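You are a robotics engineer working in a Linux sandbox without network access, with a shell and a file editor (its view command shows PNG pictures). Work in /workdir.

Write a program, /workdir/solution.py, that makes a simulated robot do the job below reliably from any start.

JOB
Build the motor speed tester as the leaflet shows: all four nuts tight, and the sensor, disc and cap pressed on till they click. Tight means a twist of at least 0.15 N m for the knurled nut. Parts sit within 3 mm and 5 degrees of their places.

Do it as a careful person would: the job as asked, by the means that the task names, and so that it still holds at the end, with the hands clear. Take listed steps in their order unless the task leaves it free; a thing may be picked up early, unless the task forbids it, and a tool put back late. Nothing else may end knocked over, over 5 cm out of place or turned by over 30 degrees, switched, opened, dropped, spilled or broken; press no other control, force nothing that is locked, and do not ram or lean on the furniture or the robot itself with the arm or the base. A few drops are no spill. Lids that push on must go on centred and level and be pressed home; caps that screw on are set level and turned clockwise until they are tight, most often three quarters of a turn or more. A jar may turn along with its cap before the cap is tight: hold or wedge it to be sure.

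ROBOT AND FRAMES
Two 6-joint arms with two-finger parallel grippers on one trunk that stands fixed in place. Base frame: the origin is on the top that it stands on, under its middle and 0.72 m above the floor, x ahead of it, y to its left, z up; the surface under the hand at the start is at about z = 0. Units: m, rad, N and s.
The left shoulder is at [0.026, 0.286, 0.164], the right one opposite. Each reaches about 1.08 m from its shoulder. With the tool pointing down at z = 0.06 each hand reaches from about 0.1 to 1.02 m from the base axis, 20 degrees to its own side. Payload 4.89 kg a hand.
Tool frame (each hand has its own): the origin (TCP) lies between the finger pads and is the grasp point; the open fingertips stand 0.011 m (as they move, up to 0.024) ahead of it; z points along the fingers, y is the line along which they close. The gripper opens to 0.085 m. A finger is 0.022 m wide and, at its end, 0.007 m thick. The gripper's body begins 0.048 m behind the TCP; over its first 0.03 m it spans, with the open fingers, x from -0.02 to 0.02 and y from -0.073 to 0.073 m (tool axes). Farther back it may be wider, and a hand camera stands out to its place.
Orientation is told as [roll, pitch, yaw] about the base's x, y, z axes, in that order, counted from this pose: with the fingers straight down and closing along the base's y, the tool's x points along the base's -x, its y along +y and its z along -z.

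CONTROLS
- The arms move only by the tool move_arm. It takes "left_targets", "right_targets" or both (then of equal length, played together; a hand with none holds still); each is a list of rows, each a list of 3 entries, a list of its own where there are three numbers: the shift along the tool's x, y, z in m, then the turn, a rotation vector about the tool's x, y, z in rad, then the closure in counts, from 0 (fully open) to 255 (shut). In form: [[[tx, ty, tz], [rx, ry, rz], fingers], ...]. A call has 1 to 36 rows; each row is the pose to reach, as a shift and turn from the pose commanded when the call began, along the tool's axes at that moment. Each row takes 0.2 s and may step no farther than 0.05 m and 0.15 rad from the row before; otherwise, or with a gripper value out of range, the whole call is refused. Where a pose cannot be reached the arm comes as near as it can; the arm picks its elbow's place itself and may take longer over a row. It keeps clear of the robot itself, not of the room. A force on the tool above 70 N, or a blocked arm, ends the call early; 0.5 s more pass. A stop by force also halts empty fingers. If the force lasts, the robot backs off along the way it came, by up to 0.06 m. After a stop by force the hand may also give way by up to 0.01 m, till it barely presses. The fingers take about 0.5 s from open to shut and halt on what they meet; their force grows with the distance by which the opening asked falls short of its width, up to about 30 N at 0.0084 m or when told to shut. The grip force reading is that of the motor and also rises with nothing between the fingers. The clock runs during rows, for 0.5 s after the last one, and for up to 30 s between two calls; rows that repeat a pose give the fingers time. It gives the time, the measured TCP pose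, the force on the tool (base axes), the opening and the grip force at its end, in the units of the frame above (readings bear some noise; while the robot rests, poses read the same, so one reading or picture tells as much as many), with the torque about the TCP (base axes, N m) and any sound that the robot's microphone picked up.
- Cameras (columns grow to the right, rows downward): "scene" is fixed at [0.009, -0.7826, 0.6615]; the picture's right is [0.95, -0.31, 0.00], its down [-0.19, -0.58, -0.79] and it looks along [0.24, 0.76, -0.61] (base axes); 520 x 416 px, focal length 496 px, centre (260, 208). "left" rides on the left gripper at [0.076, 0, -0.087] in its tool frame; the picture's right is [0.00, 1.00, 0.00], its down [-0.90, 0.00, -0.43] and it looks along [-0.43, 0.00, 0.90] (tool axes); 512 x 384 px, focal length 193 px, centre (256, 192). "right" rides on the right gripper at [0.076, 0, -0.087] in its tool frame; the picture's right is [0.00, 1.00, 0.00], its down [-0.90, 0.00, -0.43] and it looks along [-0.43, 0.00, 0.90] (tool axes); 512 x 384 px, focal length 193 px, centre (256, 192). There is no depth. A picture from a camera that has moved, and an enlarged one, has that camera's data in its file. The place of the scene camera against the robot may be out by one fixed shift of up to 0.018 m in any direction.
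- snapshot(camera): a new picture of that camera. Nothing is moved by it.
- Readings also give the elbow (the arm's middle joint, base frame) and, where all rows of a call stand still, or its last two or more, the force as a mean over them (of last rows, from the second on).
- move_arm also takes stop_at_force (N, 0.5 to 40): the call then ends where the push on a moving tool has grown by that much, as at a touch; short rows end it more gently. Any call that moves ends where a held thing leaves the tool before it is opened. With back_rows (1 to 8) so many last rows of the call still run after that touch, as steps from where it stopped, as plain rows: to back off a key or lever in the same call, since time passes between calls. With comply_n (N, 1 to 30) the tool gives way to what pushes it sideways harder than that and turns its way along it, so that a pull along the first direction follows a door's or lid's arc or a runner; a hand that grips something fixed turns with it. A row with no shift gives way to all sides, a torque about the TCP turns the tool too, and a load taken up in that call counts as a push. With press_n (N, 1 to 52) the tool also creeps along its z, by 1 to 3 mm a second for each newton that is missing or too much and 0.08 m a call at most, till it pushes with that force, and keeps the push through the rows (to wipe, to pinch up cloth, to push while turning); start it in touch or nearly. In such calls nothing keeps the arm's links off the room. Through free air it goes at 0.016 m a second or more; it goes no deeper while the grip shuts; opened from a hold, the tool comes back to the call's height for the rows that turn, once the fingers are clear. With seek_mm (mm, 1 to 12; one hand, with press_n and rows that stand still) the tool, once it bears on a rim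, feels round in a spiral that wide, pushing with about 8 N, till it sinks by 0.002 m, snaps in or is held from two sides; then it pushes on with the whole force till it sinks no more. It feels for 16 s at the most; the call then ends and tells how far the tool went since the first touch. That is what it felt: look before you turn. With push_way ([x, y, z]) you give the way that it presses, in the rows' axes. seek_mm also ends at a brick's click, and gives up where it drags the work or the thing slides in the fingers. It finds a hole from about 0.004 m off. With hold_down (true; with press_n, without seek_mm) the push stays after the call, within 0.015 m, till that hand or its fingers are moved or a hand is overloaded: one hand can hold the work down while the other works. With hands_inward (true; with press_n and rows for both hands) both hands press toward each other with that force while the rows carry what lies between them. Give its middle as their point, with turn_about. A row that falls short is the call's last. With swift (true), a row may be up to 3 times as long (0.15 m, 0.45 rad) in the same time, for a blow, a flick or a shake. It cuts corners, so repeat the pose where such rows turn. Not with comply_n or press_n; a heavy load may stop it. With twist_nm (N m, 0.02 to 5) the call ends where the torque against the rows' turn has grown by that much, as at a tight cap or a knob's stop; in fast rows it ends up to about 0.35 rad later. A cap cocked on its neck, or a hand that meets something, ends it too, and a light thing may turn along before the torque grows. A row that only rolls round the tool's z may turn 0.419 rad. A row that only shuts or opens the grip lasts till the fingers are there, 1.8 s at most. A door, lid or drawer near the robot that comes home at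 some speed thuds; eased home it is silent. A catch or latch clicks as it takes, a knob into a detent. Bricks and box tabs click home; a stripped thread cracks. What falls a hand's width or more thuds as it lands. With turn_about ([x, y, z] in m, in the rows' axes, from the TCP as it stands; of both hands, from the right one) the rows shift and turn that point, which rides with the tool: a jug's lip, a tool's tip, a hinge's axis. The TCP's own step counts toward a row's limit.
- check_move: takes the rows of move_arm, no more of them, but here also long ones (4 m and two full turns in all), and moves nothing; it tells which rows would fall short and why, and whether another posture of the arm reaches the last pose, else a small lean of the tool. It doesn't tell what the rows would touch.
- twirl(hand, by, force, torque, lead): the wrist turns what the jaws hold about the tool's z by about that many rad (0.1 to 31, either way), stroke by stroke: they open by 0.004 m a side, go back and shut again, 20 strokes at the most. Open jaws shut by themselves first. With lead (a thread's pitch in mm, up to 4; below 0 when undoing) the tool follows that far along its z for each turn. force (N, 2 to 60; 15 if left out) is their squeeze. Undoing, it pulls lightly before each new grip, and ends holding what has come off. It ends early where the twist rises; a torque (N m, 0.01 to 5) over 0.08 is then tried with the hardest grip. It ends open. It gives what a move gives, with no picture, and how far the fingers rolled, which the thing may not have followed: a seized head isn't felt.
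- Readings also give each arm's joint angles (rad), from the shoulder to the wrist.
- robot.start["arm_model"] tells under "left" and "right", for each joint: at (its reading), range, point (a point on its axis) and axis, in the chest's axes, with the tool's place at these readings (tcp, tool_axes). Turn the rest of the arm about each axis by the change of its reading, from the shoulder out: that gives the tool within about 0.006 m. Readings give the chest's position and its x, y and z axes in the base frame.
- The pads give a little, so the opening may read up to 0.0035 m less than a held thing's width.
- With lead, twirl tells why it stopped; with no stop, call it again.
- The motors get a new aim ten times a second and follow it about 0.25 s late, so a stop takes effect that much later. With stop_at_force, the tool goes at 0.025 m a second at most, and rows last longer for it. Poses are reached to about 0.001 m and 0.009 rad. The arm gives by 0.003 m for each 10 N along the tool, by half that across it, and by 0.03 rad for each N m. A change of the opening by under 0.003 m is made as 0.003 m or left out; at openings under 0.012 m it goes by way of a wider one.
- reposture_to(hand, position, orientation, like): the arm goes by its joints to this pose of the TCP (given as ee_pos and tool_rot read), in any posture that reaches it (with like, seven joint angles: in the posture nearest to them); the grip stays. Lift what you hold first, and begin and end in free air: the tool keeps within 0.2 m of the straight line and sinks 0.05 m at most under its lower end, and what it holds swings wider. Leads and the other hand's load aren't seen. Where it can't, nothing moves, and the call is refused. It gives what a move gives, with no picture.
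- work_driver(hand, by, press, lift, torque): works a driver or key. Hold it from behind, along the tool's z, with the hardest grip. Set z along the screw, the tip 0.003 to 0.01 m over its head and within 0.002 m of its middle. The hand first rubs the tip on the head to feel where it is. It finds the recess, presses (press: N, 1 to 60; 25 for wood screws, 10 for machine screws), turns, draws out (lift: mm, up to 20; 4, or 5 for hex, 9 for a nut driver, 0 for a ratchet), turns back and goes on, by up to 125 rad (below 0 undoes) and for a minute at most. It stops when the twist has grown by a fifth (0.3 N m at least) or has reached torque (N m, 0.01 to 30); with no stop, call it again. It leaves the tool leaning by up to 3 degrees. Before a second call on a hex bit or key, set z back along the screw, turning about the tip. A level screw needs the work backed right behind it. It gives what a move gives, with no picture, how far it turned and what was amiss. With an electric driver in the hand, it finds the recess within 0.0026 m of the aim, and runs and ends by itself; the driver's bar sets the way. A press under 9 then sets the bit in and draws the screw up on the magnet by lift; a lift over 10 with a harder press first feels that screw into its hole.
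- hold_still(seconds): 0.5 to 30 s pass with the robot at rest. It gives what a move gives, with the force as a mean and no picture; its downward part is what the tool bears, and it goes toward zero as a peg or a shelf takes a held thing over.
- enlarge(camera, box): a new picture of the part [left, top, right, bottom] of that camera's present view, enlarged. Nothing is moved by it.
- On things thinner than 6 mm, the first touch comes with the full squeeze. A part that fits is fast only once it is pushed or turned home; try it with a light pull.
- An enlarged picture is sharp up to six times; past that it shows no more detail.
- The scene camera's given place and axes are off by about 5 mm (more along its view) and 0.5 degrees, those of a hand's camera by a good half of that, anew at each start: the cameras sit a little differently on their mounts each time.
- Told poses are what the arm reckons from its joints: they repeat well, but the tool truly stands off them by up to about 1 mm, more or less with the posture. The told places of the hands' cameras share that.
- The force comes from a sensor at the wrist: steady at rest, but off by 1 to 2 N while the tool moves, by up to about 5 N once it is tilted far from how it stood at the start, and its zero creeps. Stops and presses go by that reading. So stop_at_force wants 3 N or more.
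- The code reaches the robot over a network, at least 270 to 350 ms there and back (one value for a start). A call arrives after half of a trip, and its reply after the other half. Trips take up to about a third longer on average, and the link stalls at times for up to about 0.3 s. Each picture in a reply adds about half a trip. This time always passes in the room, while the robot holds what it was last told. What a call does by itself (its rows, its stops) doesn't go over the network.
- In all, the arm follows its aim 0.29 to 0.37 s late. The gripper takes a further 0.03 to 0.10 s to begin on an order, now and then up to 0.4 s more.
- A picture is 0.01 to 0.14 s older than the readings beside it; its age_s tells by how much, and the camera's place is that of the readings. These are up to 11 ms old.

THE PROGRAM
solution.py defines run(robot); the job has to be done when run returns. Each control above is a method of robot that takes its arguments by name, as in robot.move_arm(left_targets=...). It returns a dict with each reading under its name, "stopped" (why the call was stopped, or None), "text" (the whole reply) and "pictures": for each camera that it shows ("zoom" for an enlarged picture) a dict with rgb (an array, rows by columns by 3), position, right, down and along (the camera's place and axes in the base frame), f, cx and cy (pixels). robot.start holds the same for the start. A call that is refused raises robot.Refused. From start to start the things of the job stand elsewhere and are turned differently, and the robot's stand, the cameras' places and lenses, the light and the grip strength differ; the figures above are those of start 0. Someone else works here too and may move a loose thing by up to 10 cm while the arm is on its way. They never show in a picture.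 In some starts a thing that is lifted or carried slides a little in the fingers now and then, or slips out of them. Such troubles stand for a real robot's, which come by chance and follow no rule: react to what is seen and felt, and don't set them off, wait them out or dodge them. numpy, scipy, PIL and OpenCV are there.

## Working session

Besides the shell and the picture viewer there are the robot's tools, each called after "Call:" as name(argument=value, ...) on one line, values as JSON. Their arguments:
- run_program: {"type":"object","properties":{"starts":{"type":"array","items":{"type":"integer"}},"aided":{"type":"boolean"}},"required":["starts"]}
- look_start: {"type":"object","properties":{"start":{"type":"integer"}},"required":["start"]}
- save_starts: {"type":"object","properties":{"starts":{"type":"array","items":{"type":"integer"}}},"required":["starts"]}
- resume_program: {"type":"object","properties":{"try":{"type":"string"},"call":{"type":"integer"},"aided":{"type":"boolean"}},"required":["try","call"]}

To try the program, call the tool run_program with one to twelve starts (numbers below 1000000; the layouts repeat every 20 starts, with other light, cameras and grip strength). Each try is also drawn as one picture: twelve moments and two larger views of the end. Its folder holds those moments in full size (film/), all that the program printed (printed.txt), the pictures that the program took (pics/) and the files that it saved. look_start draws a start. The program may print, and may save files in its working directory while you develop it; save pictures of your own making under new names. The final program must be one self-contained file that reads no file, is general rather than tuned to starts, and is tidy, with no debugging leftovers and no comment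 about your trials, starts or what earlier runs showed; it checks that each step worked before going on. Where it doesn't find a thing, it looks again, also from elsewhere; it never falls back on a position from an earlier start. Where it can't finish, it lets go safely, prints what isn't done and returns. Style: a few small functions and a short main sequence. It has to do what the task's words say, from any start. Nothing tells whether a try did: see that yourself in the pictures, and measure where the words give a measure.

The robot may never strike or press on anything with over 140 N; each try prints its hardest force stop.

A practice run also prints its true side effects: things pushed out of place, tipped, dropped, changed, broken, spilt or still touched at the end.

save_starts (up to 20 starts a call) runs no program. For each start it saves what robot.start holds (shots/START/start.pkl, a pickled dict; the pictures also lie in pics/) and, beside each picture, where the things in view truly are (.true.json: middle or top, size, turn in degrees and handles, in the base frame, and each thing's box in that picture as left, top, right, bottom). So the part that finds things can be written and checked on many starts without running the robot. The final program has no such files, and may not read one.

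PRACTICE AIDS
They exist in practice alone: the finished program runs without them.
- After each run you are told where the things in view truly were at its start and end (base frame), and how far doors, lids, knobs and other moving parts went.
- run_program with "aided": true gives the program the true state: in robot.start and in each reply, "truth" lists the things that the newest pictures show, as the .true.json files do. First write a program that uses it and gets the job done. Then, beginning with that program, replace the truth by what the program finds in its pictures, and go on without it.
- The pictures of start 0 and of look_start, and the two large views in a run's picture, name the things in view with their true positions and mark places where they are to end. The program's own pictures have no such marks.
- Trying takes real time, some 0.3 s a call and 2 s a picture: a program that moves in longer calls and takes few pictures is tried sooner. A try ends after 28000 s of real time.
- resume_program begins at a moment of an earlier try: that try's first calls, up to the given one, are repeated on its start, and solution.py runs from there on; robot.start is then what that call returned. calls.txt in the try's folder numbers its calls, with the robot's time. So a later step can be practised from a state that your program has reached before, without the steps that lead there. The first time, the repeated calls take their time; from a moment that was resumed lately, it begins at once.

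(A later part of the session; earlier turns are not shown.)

```bash
cd /workdir && cat src/c_vision.py
```

```text
# ---------------------------------------------------------------- pictures

SEEN, SURE, PLAIN = 0.45, 0.65, 0.85  # shares of an outline that a picture has to show
MOUNT_SPREAD = np.array([0.003, 0.003, 0.006, 0.005, 0.005, 0.005])


class View:
    """A picture and its camera. The mount is the camera's error, shared by all its pictures."""

    def __init__(self, picture, mount, cover=()):
        self.told = np.eye(4)
        self.told[:3] = np.transpose([picture[k] for k in ("right", "down", "along", "position")])
        self.mount, self.focal, self.middle = mount, picture["f"], (picture["cx"], picture["cy"])
        self.cover = cover
        self.colour = cv2.GaussianBlur(np.float32(picture["rgb"]), (0, 0), 0.8)
        tone = np.log(self.colour + 20)
        self.tone = 2 * tone - tone.mean(2, keepdims=True)
        self.field = edge_field(self.tone)
        self.clear = np.pad(np.ones(np.subtract(tone.shape[:2], 6), np.float32), 3)

    def silhouette(self, things):
        covered = np.zeros(self.clear.shape, np.uint8)
        for points in [moved(thing.pose, block) for thing in things for block in thing.shape.blocks]:
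            if self.depth(points).min() > 0.005:
                cv2.fillConvexPoly(covered, cv2.convexHull(np.int32(self.pixels(points))), 1)
        return covered

    def mask(self, things):
        """Leave the part of the picture that these things cover out of account."""
        self.clear *= 1 - self.silhouette(things)

    @property
    def camera(self):
        return self.told @ nudge(self.mount)

    def depth(self, points):
        return moved(inv(self.camera), points)[..., 2]

    def pixels(self, points):
        seen = moved(inv(self.camera), points)
        return seen[..., :2] / np.maximum(seen[..., 2:], 1e-3) * self.focal + self.middle

    def normals(self, points, ways):
        """Where edges lie in the picture, and the directions across them."""
        at = self.pixels(points)
        along = self.pixels(points + 1e-4 * ways) - at
        return at, along[..., ::-1] * [1, -1] / (np.linalg.norm(along, axis=-1, keepdims=True) + 1e-9)

    def visible(self, thing, others=()):
        points, eye = moved(thing.pose, thing.shape.edges), self.camera[:3, 3]
        seen = lookup(self.clear, self.pixels(points)[None])[0] > 0.99
        for other in (*self.cover, *others):
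            seen &= ~other.hides(points, eye)
        return seen & ~thing.hides(points + thing.shape.smooth * (points - eye), eye)

    def shows_colour(self, thing):
        """Whether the thing has its tint here."""
        hue, z = thing.shape.tint
        spots = self.pixels(moved(thing.pose, [rim(ring(radius), z) for radius in (0.005, 0.007, 0.009)]))
        return tinted(lookup(self.colour, spots), hue).mean(1).max() > 0.45

    def stands_out(self, thing):
        """Whether the thing's tint fills its silhouette, and ends there."""
        inside, tint = self.silhouette([thing]), tinted(self.colour, thing.shape.tint[0])
        border = cv2.dilate(inside, np.ones((31, 31))) - inside
        return cv2.mean(tint, inside)[0] - cv2.mean(tint, border)[0] > 0.45

    def mottled(self, thing):
        """Whether the picture is uneven along the thing's key."""
        tones = lookup(self.tone, self.pixels(moved(thing.pose, thing.shape.key[0]))[None]).mean(2)
        return abs(tones - np.roll(tones, 3)).mean() > 0.075


def lookup(image, pixels, way=cv2.INTER_LINEAR):
    return cv2.remap(image, np.float32(np.clip(pixels - 0.5, -9, 9999)), None, way)


def edge_field(tone):
    """Each pixel's edge as a vector at twice its normal's angle, of length 0 to 1."""
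    gx, gy = cv2.Sobel(tone, -1, 1, 0) / 8, cv2.Sobel(tone, -1, 0, 1) / 8
    field = np.dstack([(gx * gx - gy * gy).sum(2), 2 * (gx * gy).sum(2)])
    return field / (np.linalg.norm(field, axis=2, keepdims=True) + 0.0025)


def doubled(normals):
    x, y = normals[..., 0], normals[..., 1]
    return np.stack([x * x - y * y, 2 * x * y], -1)


def tinted(colour, hue):
    """How well colours match a strong hue (in degrees), from 0 to 1. Glare may be any hue."""
    hsv = cv2.cvtColor(np.float32(colour) / 255, cv2.COLOR_RGB2HSV)
    match = (np.clip(2 - abs(wrap(hsv[..., 0] - hue, 360)) / 16, 0, 1)
             * np.clip(hsv[..., 1] * 6 - 1.5, 0, 1))
    return np.maximum(match, 0.4 * (colour[..., 1] > 0.9 * np.percentile(colour[..., 1], 99.9)))


# ---------------------------------------------------------------- finding things on the table

CELL = 0.002


def peaks(heights, count, spacing):
    """The highest cells of a map, no two of them nearer than the spacing."""
    left = heights.copy()
    for _ in range(count):
        row, column = np.unravel_index(left.argmax(), left.shape)
        cv2.circle(left, (column, row), int(spacing / CELL), -1, -1)
        yield row, column


class Survey:
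    """Pictures of the table, laid out flat at any height and searched for outlines."""

    def __init__(self, views, y, x=0.33, reach=(0.37, 0.6)):
        self.views, self.layers = views, {}
        self.grid = np.dstack(np.meshgrid(*[np.arange(-half, half, CELL) for half in reach])) + [x, y]

    def flatten(self, z, picture_of, sharpness):
        """A mean of what the views show at height z, in which steep views weigh more; and where any does."""
        points = np.dstack([self.grid, np.full(self.grid.shape[:2], z)])
        layer, total = 0, 0
        for view in self.views:
            at = view.pixels(points)
            steep = (view.camera[2, 3] - z) / np.linalg.norm(points - view.camera[:3, 3], axis=2)
            weight = np.float32(cv2.erode(lookup(view.clear, at), np.ones((5, 5))) * steep ** sharpness)
            layer, total = layer + np.atleast_3d(picture_of(view, at)) * weight[..., None], total + weight
        return layer / (total[..., None] + 1e-6), total > 0.01

    def edges(self, z):
        if z not in self.layers:
            self.layers[z] = self.flatten(z, lambda view, at: edge_field(lookup(view.tone, at)), 8)
        return self.layers[z]

    def tint(self, hue, z):
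        def blots(view, at):
            return cv2.dilate(cv2.blur(tinted(lookup(view.colour, at), hue), (3, 3)), np.ones((9, 9)))

        return self.flatten(z, blots, 2)[0][..., 0]

    def match(self, shape, z, yaw):
        """How well the shape's outline fits at each place, turned so and standing at height z."""
        points = moved(pose(z=z, yaw=yaw), shape.edges)
        across = doubled(moved(pose(yaw=yaw + PI / 2), shape.ways))
        margin = int(shape.radius / CELL) + 2
        rows, columns = self.grid.shape[:2]
        total = np.zeros((rows, columns), np.float32)
        levels = (points[:, 2] / CELL).round() * CELL
        for level in np.unique(levels):
            field = np.pad(self.edges(level)[0].transpose(2, 0, 1), [(0, 0)] + [(margin, margin)] * 2)
            chosen = levels == level
            cells = np.int32((points[chosen, :2] / CELL).round()) + margin
            for (i, j), weights in zip(cells, across[chosen] / len(points)):
                for plane, weight in zip(field, weights):
                    total = cv2.scaleAdd(plane[j:j + rows, i:i + columns], weight, total)
        return total

    def candidates(self, shape, count, heights=None):
        """The likeliest places of a shape, best first."""
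        if count < 1:
            return []
        heights = heights or ((0.0, 0.012) if shape is PLATE else (0.0,))
        turns = max(1, int(shape.period * shape.radius / 0.004))
        trials = list(product(heights, np.arange(turns) * shape.period / turns))
        best, index = np.full(self.grid.shape[:2], -1, np.float32), 0
        for k, trial in enumerate(trials):
            score = self.match(shape, *trial)
            best, index = np.maximum(best, score), np.where(score > best, k, index)
        if shape.tint:
            best *= np.minimum(1, 0.25 + self.tint(*shape.tint))
        best *= np.clip(2 - abs(self.grid[..., 1] - self.grid[..., 1].mean()) / 0.32, 0.7, 1)
        return [Thing(shape, pose(*self.grid[at], *trials[index[at]]), best[at])
                for at in peaks(best, count, max(0.012, 0.6 * shape.radius))]

    def guesses(self, shape, heights):
        """The likeliest poses of a part that may stand or lie in any way."""
        return [guess for kind, z in product(shape.kinds, heights)
                for guess in self.candidates(kind, 2, [z]) if guess.score > 0.25]

    def marks(self):
        """How much shows at or next to each place of the table, from 0 to 1; 1 where it is out of sight."""
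        edges, seen = self.edges(0.0)
        return cv2.dilate(np.where(seen, np.linalg.norm(edges, axis=2), 1), np.ones((3, 3)))

    def changes(self, marks):
        """The places where something shows that is not among these earlier marks."""
        fresh = cv2.GaussianBlur(np.linalg.norm(self.edges(0.0)[0], axis=2) * (1 - marks), (0, 0), 4)
        fresh *= np.all(abs(self.grid - self.grid.mean((0, 1))) < (0.27, 0.43), axis=2)
        return [pose(*self.grid[at]) for at in peaks(fresh, 8, 0.06) if fresh[at] > 0.25]

    def room(self, points):
        """How far each of these points lies from anything on the table that is more than a line."""
        edges, seen = self.edges(0.0)
        taken = np.uint8(np.linalg.norm(cv2.blur(edges, (2, 2)), axis=2) > 0.4)
        for operation, size in (cv2.MORPH_CLOSE, 9), (cv2.MORPH_OPEN, 7):
            taken = cv2.morphologyEx(taken, operation, np.ones((size, size)))
        room = CELL * cv2.distanceTransform(np.uint8(seen & (taken == 0)), cv2.DIST_L2, 3)
        return lookup(room, (points[..., :2] - self.grid[0, 0]) / CELL + 0.5)


# ---------------------------------------------------------------- measuring things

def rate(poses, points, ways, view, blur):
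    """For each pose, the sum of the edges met by an outline, and how many of its points show."""
    field = cv2.GaussianBlur(view.field, (0, 0), blur)
    turns = poses[:, :3, :3].transpose(0, 2, 1)
    at, across = view.normals(points @ turns + poses[:, None, :3, 3], ways @ turns)
    clear = lookup(view.clear, at)
    return ((lookup(field, at) * doubled(across)).sum(2) * clear).sum(1), clear.sum(1)


def search(thing, views, spread, others=()):
    """Move a thing to the best of many poses round it; spread bounds each of the six ways."""
    dice = np.random.default_rng(0)
    best = thing.pose
    for scale in 1.0, 0.4, 0.15:
        steps = dice.uniform(-scale, scale, (1500, 6)) * spread
        poses = np.tile(np.eye(4), (len(steps), 1, 1))
        poses[:, :3, :3], poses[:, :3, 3] = Rotation.from_rotvec(steps[:, 3:]).as_matrix(), steps[:, :3]
        poses, total = best @ thing.pivot @ poses @ inv(thing.pivot), 0
        for view in views:
            seen = view.visible(thing, others)
            if seen.any():
                blur = 0.7 + 0.1 * scale * max(spread[:3]) * view.focal / view.depth(best[:3, 3])
                total = total + rate(poses, thing.shape.edges[seen], thing.shape.ways[seen], view, blur)[0]
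        best = poses[np.argmax(total)]
    thing.pose = best


def nearest_edges(view, points, ways, reach):
    """The picture's edge next to each point: its place, its normal and whether there is one."""
    at, across = view.normals(points, ways)
    offsets = np.arange(-reach - 1.25, reach + 1.3, 0.25)
    colours = lookup(view.colour, at[:, None] + offsets[:, None] * across[:, None], cv2.INTER_CUBIC)
    change = colours[:, 8:] - colours[:, :-8]
    slope = np.linalg.norm(2 * change - change.mean(2, keepdims=True), axis=2)
    slope /= colours.mean((1, 2))[:, None] + 20
    before, here, after, offsets = slope[:, :-2], slope[:, 1:-1], slope[:, 2:], offsets[5:-5]
    merit = ((here >= before) & (here > after)) * here * np.exp(-(offsets / reach) ** 2)
    pick = np.arange(len(at)), merit.argmax(1)
    shift = offsets[pick[1]] + 0.125 * (after - before)[pick] / (2 * here - before - after + 1e-9)[pick]
    return at + np.clip(shift, -reach, reach)[:, None] * across, across, merit[pick] > 0.05


def solve(misfit, values, prior, sigma):
    """One round of least squares that heeds the prior and pays little heed to stray edges."""
    free = np.flatnonzero(sigma)
    misses, ways = misfit(values), np.eye(len(values))[free]
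    slopes = np.transpose([(misfit(values + 1e-5 * way) - misses) / 1e-5 for way in ways])
    stiffness, step = np.take(sigma, free) ** -2.0, np.zeros(len(free))
    for _ in range(12):
        weighed = slopes.T / (0.1 + (misses + slopes @ step) ** 2)
        step = -np.linalg.solve(weighed @ slopes + np.diag(stiffness),
                                weighed @ misses + stiffness * (values - prior)[free])
    return values + step @ ways


def snap(thing, views, spread, others):
    """Fit a thing to the edges in the pictures, and score it by the share of its outline found."""
    start, step = thing.pose @ thing.pivot, np.zeros(6)

    def misfit(step):
        thing.pose = start @ nudge(step) @ inv(thing.pivot)
        return np.concatenate([((view.pixels(moved(thing.pose, points)) - at) * across).sum(1) / reach
                               for view, points, at, across, reach in pairs] + [[]])

    for leeway in np.geomspace(0.0015, 0.0003, 7):
        pairs, shown = [], 0
        for view in views:
            seen = view.visible(thing, others)
            if seen.any():
                points, ways = thing.shape.edges[seen], thing.shape.ways[seen] @ thing.pose[:3, :3].T
                reach = 1 + leeway * view.focal / view.depth(moved(thing.pose, points.mean(0)))
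                at, across, found = nearest_edges(view, moved(thing.pose, points), ways, reach)
                pairs.append((view, points[found], at[found], across[found], reach))
                shown += seen.sum()
        step = solve(misfit, step, 0, spread)
        misses = misfit(step)
    thing.score = (abs(misses) < 0.5).sum() / max(shown, 0.25 * len(thing.shape.edges))


def measure(thing, views, spread=None, others=()):
    """A copy of the thing, where the pictures show it."""
    thing, spread = replace(thing), thing.shape.play if spread is None else spread
    search(thing, views, spread, others)
    snap(thing, views, spread, others)
    return thing


def likeliest(guesses, views, others):
    """Those guesses that the pictures bear out, at whatever height, the best first."""
    fits = []
    for guess in guesses:
        rise = 0.006 * (len(views) > 1 or guess.pose[2, 3] > 0)
        fit = measure(guess, views, np.maximum(guess.shape.play, [0, 0, rise, 0, 0, 0]), others)
        coloured = not fit.shape.tint or any(view.shows_colour(fit) for view in views)
        if fit.score > SEEN and fit.pose[2, 3] > -0.005 and coloured:
            fits.append(fit)
    return sorted(fits, key=lambda fit: -fit.score)


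def variants(part):
    """A small part in all the ways in which it might stand or lie at its place."""
    return [Thing(kind, part.pose @ pose(yaw=turn)) for kind in part.shape.upright.kinds
            for turn in np.arange(0, kind.period + 0.01, 0.5)]


def calibrate(thing, views):
    """Fit the camera's mount, and the thing's place, so that all pictures of the thing agree."""
    mount, start, edges = views[0].mount, thing.pose, thing.shape.edges
    copies = [measure(thing, [view], (0.01, 0.01, 0.012, 0.01, 0.01, 0.06)) for view in views]
    best = max(copy.score for copy in copies)
    wanted = [(view, view.pixels(moved(copy.pose, edges)))
              for view, copy in zip(views, copies) if copy.score > 0.6 * best]

    def misfit(values):
        mount[:], thing.pose = values[:6], start @ nudge(values[6:])
        return np.concatenate([(view.pixels(moved(thing.pose, edges)) - at).ravel() / view.focal * 100
                               for view, at in wanted])

    values = np.r_[mount, np.zeros(6)]
    for _ in range(4):
        values = solve(misfit, values, 0, np.r_[MOUNT_SPREAD, 0.02, 0.02, 0, 0, 0, 0.2])
    misfit(values)


def key_merits(thing, views):
    """The turns of a thing that its outline leaves open, and how well its key fits in each."""
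    turns = np.arange(0, 2 * PI - 0.01, thing.shape.period)
    poses = np.array([thing.pose @ pose(yaw=turn) for turn in turns])
    merits = sum(rate(poses, *thing.shape.key, view, 0.0002 * view.focal / view.depth(poses[0, :3, 3]))[0]
                 for view in views)
    return poses, merits / len(thing.shape.key[0])


def find_mat(view):
    """The y of the middle of the blue mat."""
    x, y = np.meshgrid(np.arange(0.05, 0.7, 0.01), np.arange(-1.2, 1.2, 0.01), indexing="ij")
    points = np.dstack([x, y, 0 * x])
    red, green, blue = lookup(view.colour, view.pixels(points)).transpose(2, 0, 1)
    blueness = (blue - np.maximum(red, 0.7 * green)) / (blue + red + 10)
    mat = (blueness > 0.72 * np.percentile(blueness, 97)) & (blue < 200)
    cover = np.convolve(mat.sum(0), np.ones(54), "same")
    return y[0, cover >= 0.97 * cover.max()].mean()


def find_leaflets(views, middle):
    """The leaflets that stand behind and beside the mat."""
    places = np.array(list(product(np.arange(0.35, 0.65, 0.005), middle + np.arange(-0.8, 0.8, 0.01))))
    poses = np.tile(np.eye(4), (len(places), 1, 1))
    poses[:, :2, 3] = places
    met, shown = np.sum([rate(poses, LEAFLET.edges[::3], LEAFLET.ways[::3], view, 1.5)
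                         for view in views], axis=0)
    merit, found = met / (shown + 10), []
    while merit.max() > 0:
        best = merit.argmax()
        merit[abs(places[:, 1] - places[best, 1]) < 0.45] = 0
        found.append(measure(Thing(LEAFLET, poses[best]), views, (0.02, 0.03, 0, 0, 0, 0.07)))
    return found
```

```bash
cd /workdir && cat src/d_arm.py src/e_bench.py
```

```text
# ---------------------------------------------------------------- the arm

FULL_OPENING = 0.085
TO_TOOL = np.array([-1, 1, -1, -1, 1, -1])
JITTER = np.diag([0.0003] * 3 + [0.003] * 3) ** 2


class Arm:
    """One arm, moved to absolute poses of its hand."""

    def __init__(self, robot, side):
        self.robot, self.side = robot, side
        self.sign = 1 if side == "right" else -1
        self.shoulder = np.add(robot.start["chest position"],
                               robot.start["arm_model"][side]["point"][0])
        self.reply, self.sounds, self.opening = robot.start, [], FULL_OPENING
        self.aim, self.doubt = self.hand, JITTER

    def read(self, name):
        return self.reply[f"{self.side}_{name}"]

    @property
    def hand(self):
        return pose(*self.read("ee_pos"), *self.read("tool_rot")[::-1])

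    def posture(self, H):
        """The arm's heading, its wrist's roll, its upper arm's lean and its last joints; None out of reach."""
        wrist = moved(H, [0, 0, 0.242]) - self.shoulder
        if np.hypot(*wrist[:2]) < 0.15:
            return None
        heading = (np.arctan2(wrist[1], wrist[0])
                   - self.sign * np.arcsin(0.134 / np.hypot(*wrist[:2])))
        across = np.array([-np.sin(heading), np.cos(heading), 0])
        ahead = np.cross(across, H[:3, 2])
        ahead /= np.linalg.norm(ahead)
        roll = np.arctan2(-ahead @ H[:3, 1], ahead @ H[:3, 0])
        fold = wrist - 0.1 * ahead - 0.134 * self.sign * across
        span = np.linalg.norm(fold)
        if not 0.15 < span < 0.8:
            return None
        lean = (np.arctan2(fold @ np.cross(across, [0, 0, 1]), fold[2])
                - np.arccos((0.425 ** 2 + span ** 2 - 0.392 ** 2) / (2 * 0.425 * span)))
        elbow, cap = moved(pose(yaw=heading, pitch=lean), [0, 0, 0.425]), fold - 0.04 * self.sign * across
        return heading, roll, lean, self.shoulder + [elbow, cap, wrist - 0.1 * ahead, wrist]

    def body(self, H):
        """The arm's foot, its shoulder, which swings low over the table, and its upper arm."""
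        heading, _, lean, _ = self.posture(H)
        joint = pose(*self.shoulder, heading)
        return [Thing(COLUMN, pose(*self.shoulder[:2])),
                Thing(HOUSING, joint @ pose(roll=-self.sign * PI / 2)),
                Thing(UPPER_ARM, joint @ pose(y=0.134 * self.sign, pitch=lean))]

    def reaches(self, H):
        """Whether the arm takes this pose without meeting a stop or itself."""
        posture = self.posture(H)
        return (posture is not None and abs(posture[1]) < 2.8 and posture[2] > -0.88
                and all(Thing(gripper(40), H).gap(link) > margin
                        for link, margin in zip(self.body(H), (0.015, 0.022, 0.022))))

    def stays_clear(self, H, things):
        """Whether the forearm and the wrist keep off all these things."""
        joints = self.posture(H)[3]
        points = np.linspace(joints[:-1], joints[1:], 6).reshape(-1, 3)
        tall = [thing for thing in things if thing.pose[2, 3] + thing.shape.height > points[:, 2].min() - 0.08]
        return all(thing.shape.distance(moved(inv(thing.pose), points)).min() > (0.02 if thing.shape is TRUNK else 0.075)
                   for thing in tall)

    def swings_clear(self, H, things):
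        """Whether the shoulder passes all these things as the arm swings outward to H."""
        for thing in things:
            if apart(thing.pose, pose(*self.shoulder)) < 0.22 + thing.shape.radius:
                x, y, z = (moved(thing.pose, thing.shape.skin) - [*self.shoulder[:2], 0]).T
                radius = np.maximum(np.hypot(x, y), 0.07)
                limits = self.sign * np.arctan2(y, x) - np.arccos(0.07 / radius)
                if np.any((radius < 0.215) & (z > 0.085) & (limits > self.sign * self.posture(H)[0])):
                    return False
        return True

    def route(self, A, B):
        """Poses from A to B: straight, but wide of the shoulder and of the wrist's stop."""
        def spell(H):
            x, y, z = H[:3, 3] - self.shoulder
            heading, roll, *_ = self.posture(H) or (np.arctan2(y, x), 0)
            yaw = heading + roll + wrap(yaw_of(H) - heading - roll)
            lean = Rotation.from_matrix((H @ pose(yaw=-yaw))[:3, :3]).as_rotvec()
            return np.r_[x, y, z, lean, yaw]

        line = np.linspace(spell(A), spell(B), 400)
        radius = np.hypot(line[:, 0], line[:, 1])
        wide = np.minimum(np.linspace(radius[0], radius[-1], 400), 0.3)
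        line[:, :2] *= np.maximum(1, wide / radius)[:, None]
        steps = np.diff(line, axis=0)
        cost = np.maximum(np.linalg.norm(steps[:, :3], axis=1) / 0.044,
                          np.linalg.norm(steps[:, 3:], axis=1) / 0.13).cumsum()
        marks = np.linspace(0, cost[-1], int(cost[-1]) + 2)[1:]
        return [pose(*self.shoulder) @ nudge(p) @ pose(yaw=p[6])
                for p in line[1 + np.searchsorted(cost, marks)]]

    def rows(self, path):
        closure = int(round(255 * (1 - self.opening / FULL_OPENING)))
        steps = [step_to(self.aim, H) * TO_TOOL for H in path]
        return {f"{self.side}_targets": [[list(s[:3]), list(s[3:]), closure] for s in steps]}

    def hear(self, reply, wanted=None):
        """Take in a reply, and reckon from it the pose that the arm now aims at."""
        self.reply = reply
        self.sounds += re.findall("heard: (.*)", reply["text"])
        if "left the tool" in (reply["stopped"] or ""):
            self.aim, self.doubt = self.hand, JITTER
            raise Failed("the part slipped out of the fingers")
        if wanted is None or np.any(abs(step_to(wanted, self.hand)) > [0.003] * 3 + [0.03] * 3):
            self.aim, self.doubt = self.hand, JITTER
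            return False
        back = inv(wanted) @ self.aim
        carry = np.kron(np.eye(2), back[:3, :3])
        carry[:3, 3:] = np.cross(back[:3, 3], back[:3, :3], axis=0)
        doubt = carry @ self.doubt @ carry.T + 0.01 * JITTER
        gain = doubt @ inv(doubt + JITTER)
        self.aim, self.doubt = wanted @ nudge(gain @ step_to(wanted, self.hand)), doubt - gain @ doubt
        return True

    def follow(self, path, **options):
        """Play a path; tell whether it ran to its end."""
        while path:
            part, path = path[:30], path[30:]
            reply = self.robot.move_arm(**self.rows(part + part[-1:]), **options)
            if not self.hear(reply, None if reply["stopped"] else part[-1]):
                return False
        return True

    def press(self, force, **options):
        """Push down with this force."""
        down = list(-self.aim[2, :3] * TO_TOOL[:3])
        self.hear(self.robot.move_arm(**self.rows([self.aim] * 4), press_n=force, push_way=down, **options))

    def straight(self, H, row=0.04, **options):
        step = step_to(self.aim, H)
        count = int(max(np.linalg.norm(step[:3]) / row, np.linalg.norm(step[3:]) / 0.135)) + 1
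        path = [self.aim @ nudge(step * k / count) for k in range(1, count + 1)]
        return self.follow(path, **options)

    def set_fingers(self, opening):
        self.opening = min(opening, FULL_OPENING)
        self.follow([self.aim])

    def way(self, H, height, wide=0.0):
        """The poses up to the given height, along it no nearer the arm's axis than wide, and down to H."""
        def outward(P):
            line = P[:2, 3] - self.shoulder[:2]
            return pose(*line * max(0, wide / np.hypot(*line) - 1)) @ P

        top = max(height, H[2, 3])
        A, B = raised(self.aim, max(0, top - self.aim[2, 3])), raised(H, top - H[2, 3])
        return [[P for ends in zip(leg, leg[1:]) if abs(step_to(*ends)).max() > 1e-4 for P in self.route(*ends)]
                for leg in ([self.aim, A], [A, outward(A), outward(B), B], [B, H])]

    def travel(self, path):
        if not self.follow(path) and (self.reply["stopped"] or apart(self.aim, path[-1]) > 0.03):
            raise Failed("the arm did not get there")

    def stand_aside(self):
        """Draw the hand in and swing it out to the arm's own side."""
        rest = pose(*self.shoulder[:2], 0.35, -1.4 * self.sign) @ pose(0.485 - 0.065 * self.sign)
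        if apart(self.aim, rest) > 0.02:
            line = self.aim[:2, 3] - self.shoulder[:2]
            for H in pose(*self.shoulder[:2] + 0.42 * line / np.hypot(*line), 0.35), rest:
                self.travel(sum(self.way(H, 0.35), []))


# ---------------------------------------------------------------- the bench

CAMERA = pose(-0.076, 0, 0.087)
TURNS = np.arange(24) * PI / 12
SAFE_Z = 0.145
STATIONS = (0.24, -0.29), (0.44, -0.29), (0.44, 0), (0.24, 0), (0.44, 0.29), (0.24, 0.29)
PARTS = {BOARD: 1, PLATE: 1, NUT: 4, MOTOR: 1, SENSOR: 1, DISC: 1, CAP: 1}
SMALL = NUT, SENSOR, CAP
CONVINCING = {POST: (0.7, PLAIN), MOTOR: (SEEN, SEEN)}  # in one picture and in two close ones


class Bench:
    """The working arm, its camera, and all that is known to stand on the table."""

    def __init__(self, robot):
        self.robot, self.mount = robot, np.zeros(6)
        self.middle = find_mat(View(robot.start["pictures"]["scene"], np.zeros(6)))
        sides = ("left", "right") if self.middle > 0 else ("right", "left")
        self.arm, self.idle = (Arm(robot, side) for side in sides)
        self.lens = View(robot.start["pictures"][self.arm.side], self.mount)
        self.lens.told = inv(self.arm.hand) @ self.lens.told
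        self.scenery, self.loose, self.tester, self.held = [], [], [], None
        self.hazards, self.failed, self.survey, self.view, self.rounds = [], [], None, None, 0
        self.marks, self.changes, self.source = 1.0, [], None

    def things(self, but=None):
        return [thing for thing in self.scenery + self.loose + self.tester if thing is not but]

    def deck(self):
        """The part that tells best where the tester stands."""
        return [thing for thing in self.tester if thing.shape in (BASE, PLATE)][-1]

    def load(self, H):
        """What the hand holds, with the hand at H."""
        return [replace(self.held, pose=H @ self.held.pose)] if self.held else []

    def fingers(self, H):
        return Thing(gripper(round(1000 * max(self.arm.opening, self.arm.read("opening")))), H)

    def clearance(self, H):
        return gap([self.fingers(H)] + self.load(H), self.things())

    def allows(self, H):
        """Whether the arm, with its load, can take this pose."""
        return (self.arm.reaches(H) and gap(self.load(H), self.arm.body(H)) > 0.02
                and self.arm.stays_clear(H, self.things())
                and self.arm.swings_clear(H, self.loose + self.tester + self.hazards))

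    def go(self, H):
        """Travel to H, high and wide enough for the hand and its load to clear everything."""
        hang, ways = max([0.025] + [-part.lowest() for part in self.load(pose())]), []
        for top, wide in product(np.arange(SAFE_Z, 0.3, 0.025) + hang, (0, 0.3, 0.42)):
            up, level, down = self.arm.way(H, top, wide)
            room = np.array([self.clearance(P) for P in level])
            if np.all(room > np.minimum(0, np.maximum.accumulate(room) - 0.003)):  # it may leave a tight spot
                ways.append((sum(room < 0.015) + sum(not self.allows(P) for P in level), up + level + down))
                if not ways[-1][0]:
                    break
        if not ways:
            raise OutOfReach("there is no clear way for the hand")
        self.arm.travel(min(ways, key=lambda way: way[0])[1])

    def look(self, thing=None, margin=0.012):
        """A picture from the hand; enlarged on the thing, if one is given."""
        arm = self.arm
        if thing is None:
            picture = self.robot.snapshot(camera=arm.side)["pictures"][arm.side]
        else:
            points = moved(inv(arm.hand) @ thing.pose, thing.shape.edges)
            at, size = self.lens.pixels(points), np.array(self.lens.clear.shape[::-1])
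            pad = margin * self.lens.focal / self.lens.depth(points).mean()
            half = np.clip(np.ptp(at, axis=0) / 2 + pad, size / 12, size / 2)
            middle = np.clip((at.min(0) + at.max(0)) / 2, half, size - half)
            box = [int(side) for side in np.r_[middle - half, middle + half]]
            picture = self.robot.enlarge(camera=arm.side, box=box)["pictures"]["zoom"]
        hand = Thing(gripper(max(0, round(1000 * arm.read("opening")) - 2)), arm.hand)
        return View(picture, self.mount, [hand] + arm.body(arm.hand))

    def viewpoint(self, thing, roll=0.0, rise=0.0, aside=0.0):
        """A free pose of the hand, with about that roll, whose camera looks down on the thing."""
        top = moved(thing.pose, [0, 0, thing.shape.height])
        height = rise + max(0.26 - top[2], 0.14, 2 * thing.shape.radius)
        options = []
        for yaw, lean, up in product(TURNS, (0, 0.2, 0.4, 0.6), (0, 0.1)):
            H = pose(*top, yaw, lean) @ pose(-0.1 * height, aside, height + up) @ inv(CAMERA)
            if self.arm.posture(H):
                options.append((4 * lean + 30 * up + abs(self.arm.posture(H)[1] - roll), H))
        for _, H in sorted(options, key=lambda option: option[0]):
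            if self.allows(H) and self.clearance(H) > 0.02:
                return H
        raise OutOfReach(f"there is no place from which to look at the {thing.shape.name}")

    def spot(self, thing, spread=None, margin=0.012):
        """The thing where a new picture from here shows it, or None."""
        self.view = self.look(thing, margin)
        seen = measure(thing, [self.view], spread, self.things(but=thing) + self.load(self.arm.hand))
        if seen.score > SEEN and (not seen.shape.smooth or self.view.shows_colour(seen)):
            return seen

    def inspect(self, thing, spread=None):
        """The thing where it is seen from close above, if need be from two sides, or None."""
        for roll, aside in (0, 0), (1.6, 0.04):
            self.go(self.viewpoint(thing, roll, aside=aside))
            if seen := self.spot(thing, spread, 0.03 if thing.shape.radius < 0.04 else 0.012):
                return seen

    def place_tester(self, deck):
        """Move the whole tester along with its deck."""
        shift = deck.pose @ inv(self.deck().pose)
        if abs(yaw_of(shift)) > PI / 2:
            shift = deck.pose @ pose(yaw=PI) @ inv(self.deck().pose)
        for thing in self.tester:
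            thing.pose = shift @ thing.pose

    def follow_tester(self):
        deck = self.spot(self.deck(), (0.004, 0.004, 0, 0, 0, 0.03))
        if not deck:
            raise Failed("the tester is not where it was")
        self.place_tester(deck)

    def calibrate_on(self, thing):
        views = []
        for stance in (0, 0.1, 0), (-1.6, 0, 0), (0, 0, 0.07), (0, 0, -0.07), (1.6, 0, 0):
            self.go(self.viewpoint(thing, *stance))
            views.append(self.look(thing, 0.02))
        calibrate(thing, views)

    def look_round(self):
        """Picture the table from the robot's middle outward, as far as the shoulder swings clear."""
        views, shift = [], 0.03 * np.sin(np.array([2, 1]) * self.rounds)
        self.rounds += 1
        for x, y in STATIONS + shift:
            hands = [pose(x - back, self.middle - self.arm.sign * y, 0.38, 0, 0.18) @ inv(CAMERA)
                     for back in (0, 0.04, 0.08)]
            for H in [H for H in hands if self.allows(H) and self.clearance(H) > 0.015][:1]:
                self.go(H)
                views.append(self.look())
                views[-1].mask(views[-1].cover + self.load(H))
                near = Survey(views, self.arm.shoulder[1], 0.206, (0.246, 0.4))
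                self.hazards = [thing for shape, least in ((BASE, 0.42), (MOTOR, 0.5))
                                for thing in near.candidates(shape, 1) if thing.score > least]
        if not self.scenery:
            leaflets = find_leaflets(views, self.middle)
            wall = Thing(WALL, pose(np.median([leaflet.pose[0, 3] for leaflet in leaflets] or [0.45])))
            self.scenery = [wall, Thing(TRUNK, pose())] + self.idle.body(self.idle.hand) + leaflets
        for view in views:
            view.mask(self.scenery[2:])
        return views

    def find_base(self, views):
        for guess in Survey(views, self.middle).candidates(BASE, 4):
            if base := self.inspect(guess, (0.01, 0.01, 0.008, 0, 0, 0.06)):
                self.tester = [Thing(BASE, pose(*base.pose[:2, 3], 0, yaw_of(base.pose)))]
                return self.calibrate_on(self.deck())
        raise Failed("the base is not to be seen")

    def find_tester(self, views):
        """Look for the tester where it stood and then nearby. A part lying on it may hide it."""
        deck, before = self.deck(), replace(self.deck())
        guesses = Survey(views, self.middle).candidates(deck.shape, 2, [deck.pose[2, 3].round(3)])
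        for guess in [before] + [guess for guess in guesses if apart(guess.pose, deck.pose) < 0.15]:
            self.place_tester(guess)
            seen = self.inspect(deck, (0.01, 0.01, 0, 0, 0, 0.06))
            if seen and (guess is before or seen.score > SURE):
                return self.place_tester(seen)
        self.place_tester(before)

    def take_stock(self):
        """Look round, find the tester, and list the parts that lie loose and the places that changed."""
        hand, views = self.arm.hand, self.look_round()
        posts = [part for part in self.loose if part.shape is POST and part.pose[2, 3] < 0.004]
        self.loose = []
        (self.find_tester if self.tester else self.find_base)(views)
        for view in views:
            view.mask(self.tester)
        self.survey, self.hazards = Survey(views, self.middle), []
        self.changes = sorted(self.survey.changes(self.marks), key=partial(apart, hand))
        self.marks = np.minimum(self.marks, self.survey.marks())
        taken = [thing.shape.upright for thing in self.tester + self.load(pose())]
        for shape, count in PARTS.items():
            self.loose += self.survey.candidates(shape, count - taken.count(shape))
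        if taken.count(POST) < 4:
            self.loose += posts + [Thing(POST, self.loose[0].pose @ pose(x / 1000, y / 1000, 0.008))
                                   for x, y in PEGS]

    def picture(self, thing, aside=0.0):
        self.go(self.viewpoint(thing, aside=aside))
        self.view = self.look(thing, 0.02)
        return self.view

    def recognise(self, shape, place):
        """Such a part, standing or fallen, where close pictures show one about this place; or None."""
        view = self.picture(Thing(PATCH, pose(*place[:2, 3])))
        on_plate = self.deck().shape is PLATE and apart(place, self.deck().pose) < 0.15
        floors = (0.0, 0.012, 0.112) if on_plate else (0.0, 0.012)
        guesses = Survey([view], place[1, 3], place[0, 3], (0.07, 0.07)).guesses(shape, floors)
        least, enough = CONVINCING.get(shape, (0.5, 0.6))
        rough = [fit for fit in self.possible(likeliest(guesses, [view], self.tester)) if fit.score > least]
        while rough:
            first = max(rough, key=lambda fit: fit.score - 5 * apart(fit.pose, place))
            here = [fit for fit in rough if apart(fit.pose, first.pose) < 0.02]
            rough = [fit for fit in rough if fit not in here]
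            views = [self.picture(here[0], aside) for aside in (0.04, -0.04)]
            fits = self.possible(likeliest(variants(here[0]) if shape in SMALL else here[:5], views, self.tester))
            if fits and fits[0].score > enough and (shape not in SMALL or any(v.stands_out(fits[0]) for v in views)):
                return self.enlist(fits[0])

    def possible(self, fits):
        """Those fits whose middle lies outside the tester."""
        return [fit for fit in fits if all(
            part.shape.distance(moved(inv(part.pose) @ fit.pose, fit.shape.skin.mean(0))) > 0.002
            for part in self.tester)]

    def find(self, part):
        """A part that is believed to lie loose, as it is seen from close by; None if it is not there."""
        self.loose = [thing for thing in self.loose if thing is not part]
        with suppress(OutOfReach):
            seen, shape = self.inspect(part), part.shape.upright
            if seen and (seen.score > PLAIN or len(shape.kinds) == 1):
                return self.enlist(seen)
            return self.recognise(shape, part.pose)

    def enlist(self, part):
        """List a part that the last picture shows, turned and the way up that its key tells."""
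        shape = part.shape.upright
        if part.pose[2, 3] < 0.003 and tilt_of(part.pose) < 0.06:
            part.pose = pose(*part.pose[:2, 3], 0, yaw_of(part.pose))
        if shape in OVERTURNED and part.shape in (shape, OVERTURNED[shape]):
            over = replace(part, shape=OVERTURNED[shape])
            part.shape = over.shape if self.view.mottled(over) else shape
        elif part.shape in (PLATE, MOTOR, DISC):
            poses, merits = key_merits(part, [self.view])
            part.pose = poses[merits.argmax()]
        self.loose = [part] + [thing for thing in self.loose if thing.shape.upright is not shape
                               or shape in (POST, NUT) and apart(thing.pose, part.pose) > 0.012]
        return part

    def strays(self, shape):
        """The parts of this shape that lie where the table has changed, or on the tester."""
        for place in self.changes + [self.deck().pose @ pose(x) for x in (-0.05, 0.05)]:
            with suppress(OutOfReach):
                yield self.recognise(shape, place)

    def find_all(self, shape, fell):
        """The loose parts of this shape, one by one. After a fall, the places that changed come first."""
        def others():
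            yield from (self.find(guess) for guess in self.survey.candidates(shape, 3) if guess.score > 0.3)

        known = (self.find(part) for part in list(self.loose) if part.shape.upright is shape)
        strays = self.strays(shape)
        return filter(None, chain(strays, known, others()) if fell else chain(known, others(), strays))
```

```bash
cd /workdir && cat src/f_hold.py
```

```text
# ---------------------------------------------------------------- taking hold and putting down

@dataclass
class Grip:
    """The hand's pose in a part's own axes, the width between the pads and the opening before."""
    pose: np.ndarray
    width: float
    opening: float


HOLDS = {  # where the fingertips meet, and the widths at even turns round the part
    BASE: ((-0.08, 0, 0.045), [0.006] * 2),
    POST: ((0, 0, 0.064), [0.015] * 4),
    PLATE: ((0, 0, 0.001), [0.058] * 2),
    NUT: ((0, 0, 0.004), [0.022] * 24),
    MOTOR: ((0, -0.001, 0.089), [0.008, 0.010] * 2),
    SENSOR: ((0, 0, 0.009), [0.028, 0.022] * 2),
    DISC: ((0, 0, 0.0055), [0.025] * 24),
    CAP: ((0, 0, 0.003), [0.026] * 24),
    POST_DOWN: ((0, 0, 0.003), [0.015] * 2),
    MOTOR_DOWN: ((-0.06, 0, 0.009), [0.034] * 2),
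    NUT_LEANING: ((0, 0, 0.004), [0.022] * 2),
    NUT_DOWN: ((0.001, 0, 0.0045), [0.022, 0.014] * 2),
    NUT_OVER: ((0, 0, 0.003), [0.022] * 24),
    CAP_DOWN: ((0.001, 0, 0.006), [0.026, 0.019] * 2),
    CAP_OVER: ((0, 0, 0.003), [0.026] * 24),
    SENSOR_LEANING: ((0, 0, 0.005), [0.028] * 2),
    SENSOR_DOWN: ((0, 0, 0.005), [0.028] * 2),
    SENSOR_STEEP: ((0, 0, 0.009), [0.022] * 2),
    SENSOR_ON_END: ((0, 0, 0.008), [0.022] * 2),
    SENSOR_OVER: ((0, 0, 0.003), [0.028] * 2),
}
LEANS = 0, 0.25, -0.25, 0.45, -0.45, 0.65, -0.65, 0.85, -0.85
SHIFTS = {POST_DOWN: (0.017, -0.017, 0.034, -0.034), MOTOR_DOWN: (0.015, 0.03, -0.012)}


def grips(shape, lean=0.0):
    """The ways to hold a part. A leaning hand takes it with the lower corner of its pads."""
    tips, widths = HOLDS[shape]
    for (k, width), room in product(enumerate(widths), (0.014, 0.008)):
        corner = raised(pose(*tips, 2 * PI * k / len(widths), lean), 0.002 * abs(lean))
        yield Grip(corner @ pose(-0.007 * np.sign(lean), 0, tip_length(width)), width, width + room)


def shifted_grips(shape):
    """Upright grips beside the middle, for a part that lies close to something else."""
    if shape in SHIFTS:
        return [replace(grip, pose=pose(x) @ grip.pose) for grip in grips(shape) for x in SHIFTS[shape]]
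    return [replace(grip, pose=grip.pose @ pose(x)) for grip in grips(shape) for x in (0.007, -0.007)]


def tipping_grips(shape):
    """The grips of a hand that leans toward a fallen part's top, and will set it down leaning back."""
    half = (tilt_of(shape.lie) - tilt_of(shape.tipped.lie)) / 2
    return [grip for lean in (half + 0.15, half + 0.05) for grip in grips(shape, lean)
            if not shape.period or abs(wrap(yaw_of(grip.pose), shape.period)) < 0.1]


def strain(bench, H, opening, but=None):
    """How awkward a pose of the hand is; infinite where it can't be taken."""
    if not all(bench.allows(H @ pose(z=back)) for back in (0, 0.06, 0.12)):
        return np.inf
    hands = [Thing(gripper(round(1000 * opening)), H @ pose(z=back)) for back in (0, 0.04, 0.08)]
    room = gap(hands, bench.things(but))
    if room < 0.001 or hands[0].lowest() < -0.002:
        return np.inf
    return 0.01 / room + 0.1 * bench.arm.posture(H)[1] ** 2


def clutter(view, H, opening):
    """How much there is to be seen where the fingers would come down."""
    ys = opening / 2 + np.arange(0.001, 0.017, 0.001)
    spots = np.array(list(product(np.arange(-0.013, 0.014, 0.001), np.r_[-ys, ys], [-0.02])))
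    return np.linalg.norm(lookup(view.field, view.pixels(moved(H, spots))[None]), axis=2).mean()


def ranked_grips(bench, part, *choices):
    """The grips that can take the part from where it lies and have not failed there; of each choice, easy ones first."""
    def cost(grip):
        H = part.pose @ grip.pose
        for failed in bench.failed:
            miss = abs(step_to(H, failed.pose))
            if grip.opening == failed.opening and miss[:3].max() < 0.004 and miss[3:].max() < 0.1:
                return np.inf
        return (strain(bench, H, grip.opening, part) + 8 * clutter(bench.view, H, grip.opening)
                + 0.006 / (grip.opening - grip.width))

    for choice in choices:
        options = sorted(((cost(grip), grip) for grip in choice), key=lambda pair: pair[0])
        yield from (grip for price, grip in options if price < np.inf)


def grasp(bench, part, grip):
    """Close the fingers on a part, after a last look at it."""
    arm = bench.arm
    arm.opening = grip.opening
    bench.failed.append(replace(grip, pose=part.pose @ grip.pose))
    bench.go(part.pose @ grip.pose @ pose(z=0.12))
    arm.straight(part.pose @ grip.pose @ pose(z=0.045))
    seen = bench.spot(part, (0.003, 0.003, 0, 0, 0, part.shape.play[5] / 4))
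    if not seen:
        raise Failed(f"the {part.shape.name} is no longer there")
    H = seen.pose @ grip.pose
    arm.straight(H @ pose(z=0.035))
    if not arm.straight(H, stop_at_force=6) and step_to(H, arm.hand)[2] > 0.003:
        raise Failed("something is in the fingers' way")
    arm.set_fingers(0)
    if abs(arm.read("opening") - grip.width) > 0.003:
        raise Failed(f"the fingers did not close on the {part.shape.name}")
    bench.failed.pop()
    x, _, z = step_to(arm.hand, H)[:3]
    return Thing(part.shape, pose(x, 0, z) @ inv(grip.pose), pivot=grip.pose)


def pick(bench, part, grip):
    """Take hold of a part, lift it gently off whatever it stands on, and draw back."""
    arm = bench.arm
    bench.held, bench.source = grasp(bench, part, grip), part
    bench.loose.remove(part)
    H = arm.aim
    if not arm.straight(raised(H, 0.025), stop_at_force=15):
        bench.failed.append(replace(grip, pose=part.pose @ grip.pose))
        arm.straight(H, stop_at_force=10)
        let_go(bench)
        raise Failed(f"the {part.shape.name} does not come up")
    if not arm.straight(raised(H @ pose(z=0.06), 0.025)):
        raise Failed(f"the {part.shape.name} did not come along")


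def measure_held(bench):
    """See how the part sits in the fingers, and whether it has slid along them."""
    hand = bench.arm.hand
    part = bench.load(hand)[0]
    views, shape = [bench.look(part, 0.016)], part.shape
    narrow = shape in (POST, SENSOR)  # between the pads, their size does not tell their depth
    spread = np.array([0.004, 0.0025, 0.008, 0, 0.05 * (shape.radius > 0.04), min(0.02, shape.period)])
    seen = measure(part, views, spread * [1, 1, not narrow, 1, 1, 1])
    if seen.score < SURE or narrow and step_to(part.pose @ part.pivot, seen.pose @ part.pivot)[0] < -0.0022:
        spread[0] *= 0.025 if narrow else 1
        slides = np.arange(0.004, shape.height - HOLDS[shape][0][2], 0.008)
        fits = [measure(replace(part, pose=raised(part.pose, -slide)), views, spread) for slide in slides]
        seen = max(fits + [seen] * (not narrow), key=lambda fit: fit.score)
    if seen.score < SEEN:
        raise Failed(f"the {shape.name} does not sit well in the fingers")
    bench.held.pose = inv(hand) @ seen.pose


def let_go(bench):
    """Open the fingers a little and draw back."""
    bench.held = None
    bench.arm.set_fingers(bench.arm.read("opening") + 0.008)
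    bench.arm.straight(bench.arm.aim @ pose(z=0.06), stop_at_force=20)


def free_poses(bench, shape, near):
    """Poses within easy reach in which a part would stand clear of all that shows, the nearest first."""
    places = np.array(list(product(np.arange(0.15, 0.56, 0.015), bench.middle + np.arange(-0.4, 0.4, 0.015))))
    places = places[np.linalg.norm(places - bench.arm.shoulder[:2], axis=1) > 0.28 + shape.radius / 2]
    footprint = shape.skin[np.unique((shape.skin[:, :2] / 0.008).round(), axis=0, return_index=True)[1]]
    rooms = np.array([bench.survey.room(places[:, None] + moved(pose(yaw=yaw), footprint)[:, :2]).min(1)
                      for yaw in TURNS[::2]]).T.clip(0, 0.035)
    for k in np.argsort(np.linalg.norm(places - near[:2, 3], axis=1) - 20 * rooms.max(1)):
        if rooms[k].max() > 0.008:
            yield [pose(*places[k], 0, yaw) for yaw in TURNS[::2][rooms[k] > 0.8 * rooms[k].max()]]


def put_down(bench, keep_free=()):
    """Set the held part down on a free place, else where it came from. A fallen one needs room to be tipped up."""
    arm, shape = bench.arm, bench.held.shape
    onward = tipping_grips(shape) if shape is not shape.upright else []

    def options():
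        for poses in free_poses(bench, shape, arm.aim):
            poses = [P for P in poses if gap([Thing(shape, P)], [*bench.things(), *keep_free]) > 0.025]
            hands = [P @ inv(bench.held.pose) for P in poses]
            hands = [raised(H, max(0, -bench.fingers(H).lowest())) for H in hands]
            strains = [strain(bench, H, arm.read("opening") + 0.008) for H in hands]
            for k in np.argsort(strains):
                if strains[k] < np.inf and (not onward or any(strain(bench, poses[k] @ grip.pose, grip.opening) < 1.2
                                                              for grip in onward[::4])):
                    yield hands[k]
        if bench.source.shape is shape and not keep_free:
            yield bench.source.pose @ inv(bench.held.pose)

    H = next(options(), None)
    if H is None:
        raise Failed(f"there is no room to put the {shape.name} down")
    bench.go(raised(H, 0.045))
    arm.straight(raised(H, -0.005), stop_at_force=4)
    if arm.hand[2, 3] - H[2, 3] > 0.03:
        bench.scenery += bench.load(H)
        raise Failed(f"something lies under the {shape.name}")
    foot = bench.load(arm.hand)[0].pose
    let_go(bench)
    bench.loose.insert(0, Thing(shape, pose(*foot[:2, 3], 0, yaw_of(foot))))
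    return bench.loose[0]


def move_aside(bench, part, keep_free=()):
    """Take a part from an awkward place, with the hand leaning as far as it must, to an easy one."""
    upright, *leaning = (grips(part.shape, lean) for lean in LEANS)
    for grip in ranked_grips(bench, part, upright, shifted_grips(part.shape), *leaning):
        pick(bench, part, grip)
        return put_down(bench, keep_free)


def tip_up(bench, part):
    """Turn a fallen part back toward upright, by a quarter turn at the most."""
    shape = part.shape
    for grip in ranked_grips(bench, part, tipping_grips(shape)) if shape is not shape.upright else []:
        pick(bench, part, grip)
        tipped = pose(yaw=yaw_of(grip.pose)) @ shape.lie @ inv(shape.tipped.lie)
        bench.held = Thing(shape.tipped, bench.held.pose @ tipped)
        return put_down(bench)


# ---------------------------------------------------------------- making room to work

def stud_reach(bench, base, studs=STUDS):
    """How far the nearest of these studs is from the arm's own axis, with the base at this pose."""
    return np.hypot(*(moved(base, rim(studs, 0) / 1000) - bench.arm.shoulder)[:, :2].T).min()


def swing(bench, base, way):
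    """Poses of the base as it turns about its far end, until its near end is in easy reach."""
    path = [base.pose]
    while stud_reach(bench, path[-1], STUDS[:2]) < 0.262 and len(path) < 45:
        path.append(path[-1] @ pose(0.08, yaw=0.045 * way) @ pose(-0.08))
    return path


def stud_grips(bench, base, path):
    """The low grips on a near stud that the hand can keep all along this path."""
    fixed = [thing for thing in bench.things(but=base) if thing.shape.height > 0.04]
    for lean, side in product(LEANS[3:], (0.025, -0.025)):
        for grip in grips(BASE, lean):
            grip.pose = pose(y=side) @ grip.pose
            hands = [Thing(gripper(20), P @ grip.pose) for P in path[::-3]]
            if (strain(bench, base.pose @ grip.pose, grip.opening) < np.inf
                    and all(bench.arm.reaches(hand.pose) for hand in hands) and gap(hands, fixed) > 0.005):
                yield grip


def draw_out(bench, base):
    """Swing the base's near end out to where the hand can stand upright over it."""
    base.pose = min((base.pose, base.pose @ pose(yaw=PI)), key=lambda P: stud_reach(bench, P, STUDS[:2]))
    plans = []
    for path in swing(bench, base, 1), swing(bench, base, -1):
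        swept = [Thing(BASE, P) for P in path[:0:-3]]
        in_way = [thing for thing in bench.things(but=base) if gap(swept, [thing]) < 0.012]
        grip = next(stud_grips(bench, base, path), None)
        if grip and all(thing.shape in (NUT, MOTOR, SENSOR, DISC, CAP) for thing in in_way):
            plans.append((len(path) + 8 * len(in_way), path, swept, in_way, grip))
    if not plans:
        raise Failed("there is no room to draw the base out")
    _, path, swept, in_way, grip = min(plans, key=lambda plan: plan[0])
    bench.robot.note("DRAG", base, len(path), Thing(BASE, path[-1]), Thing(BASE, grip.pose), *in_way)
    for part in filter(None, map(bench.find, in_way)):
        if not move_aside(bench, part, swept):
            raise Failed(f"the {part.shape.name} is in the base's way")
    hold = grasp(bench, base, grip)
    bench.arm.follow([bench.arm.aim @ hold.pose @ inv(path[0]) @ P @ inv(hold.pose) for P in path])
    end = bench.arm.hand @ hold.pose
    base.pose = pose(*end[:2, 3], 0, yaw_of(end))
    let_go(bench)


def make_room(bench):
    """Clear the sweep of the arm's shoulder, and bring the base within easy reach."""
    outmost = pose(0.24, bench.middle - bench.arm.sign * 0.35, 0.3)
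    for _ in range(4):
        motors = [part for part in bench.loose if part.shape is MOTOR]
        if not bench.arm.swings_clear(outmost, motors):
            if motor := bench.find(motors[0]):
                move_aside(bench, motor)
        elif len(bench.tester) == 1 and stud_reach(bench, bench.deck().pose) < 0.245:
            draw_out(bench, bench.deck())
        else:
            return
        bench.take_stock()
    raise Failed("there is no room for the arm to work")


def gather(bench):
    """Bring parts out from beside the arm's foot, before the tester bars the way there."""
    near = [part for part in bench.loose if apart(part.pose, pose(*bench.arm.shoulder)) < 0.17]
    for part in filter(None, map(bench.find, near)):
        move_aside(bench, part)
```

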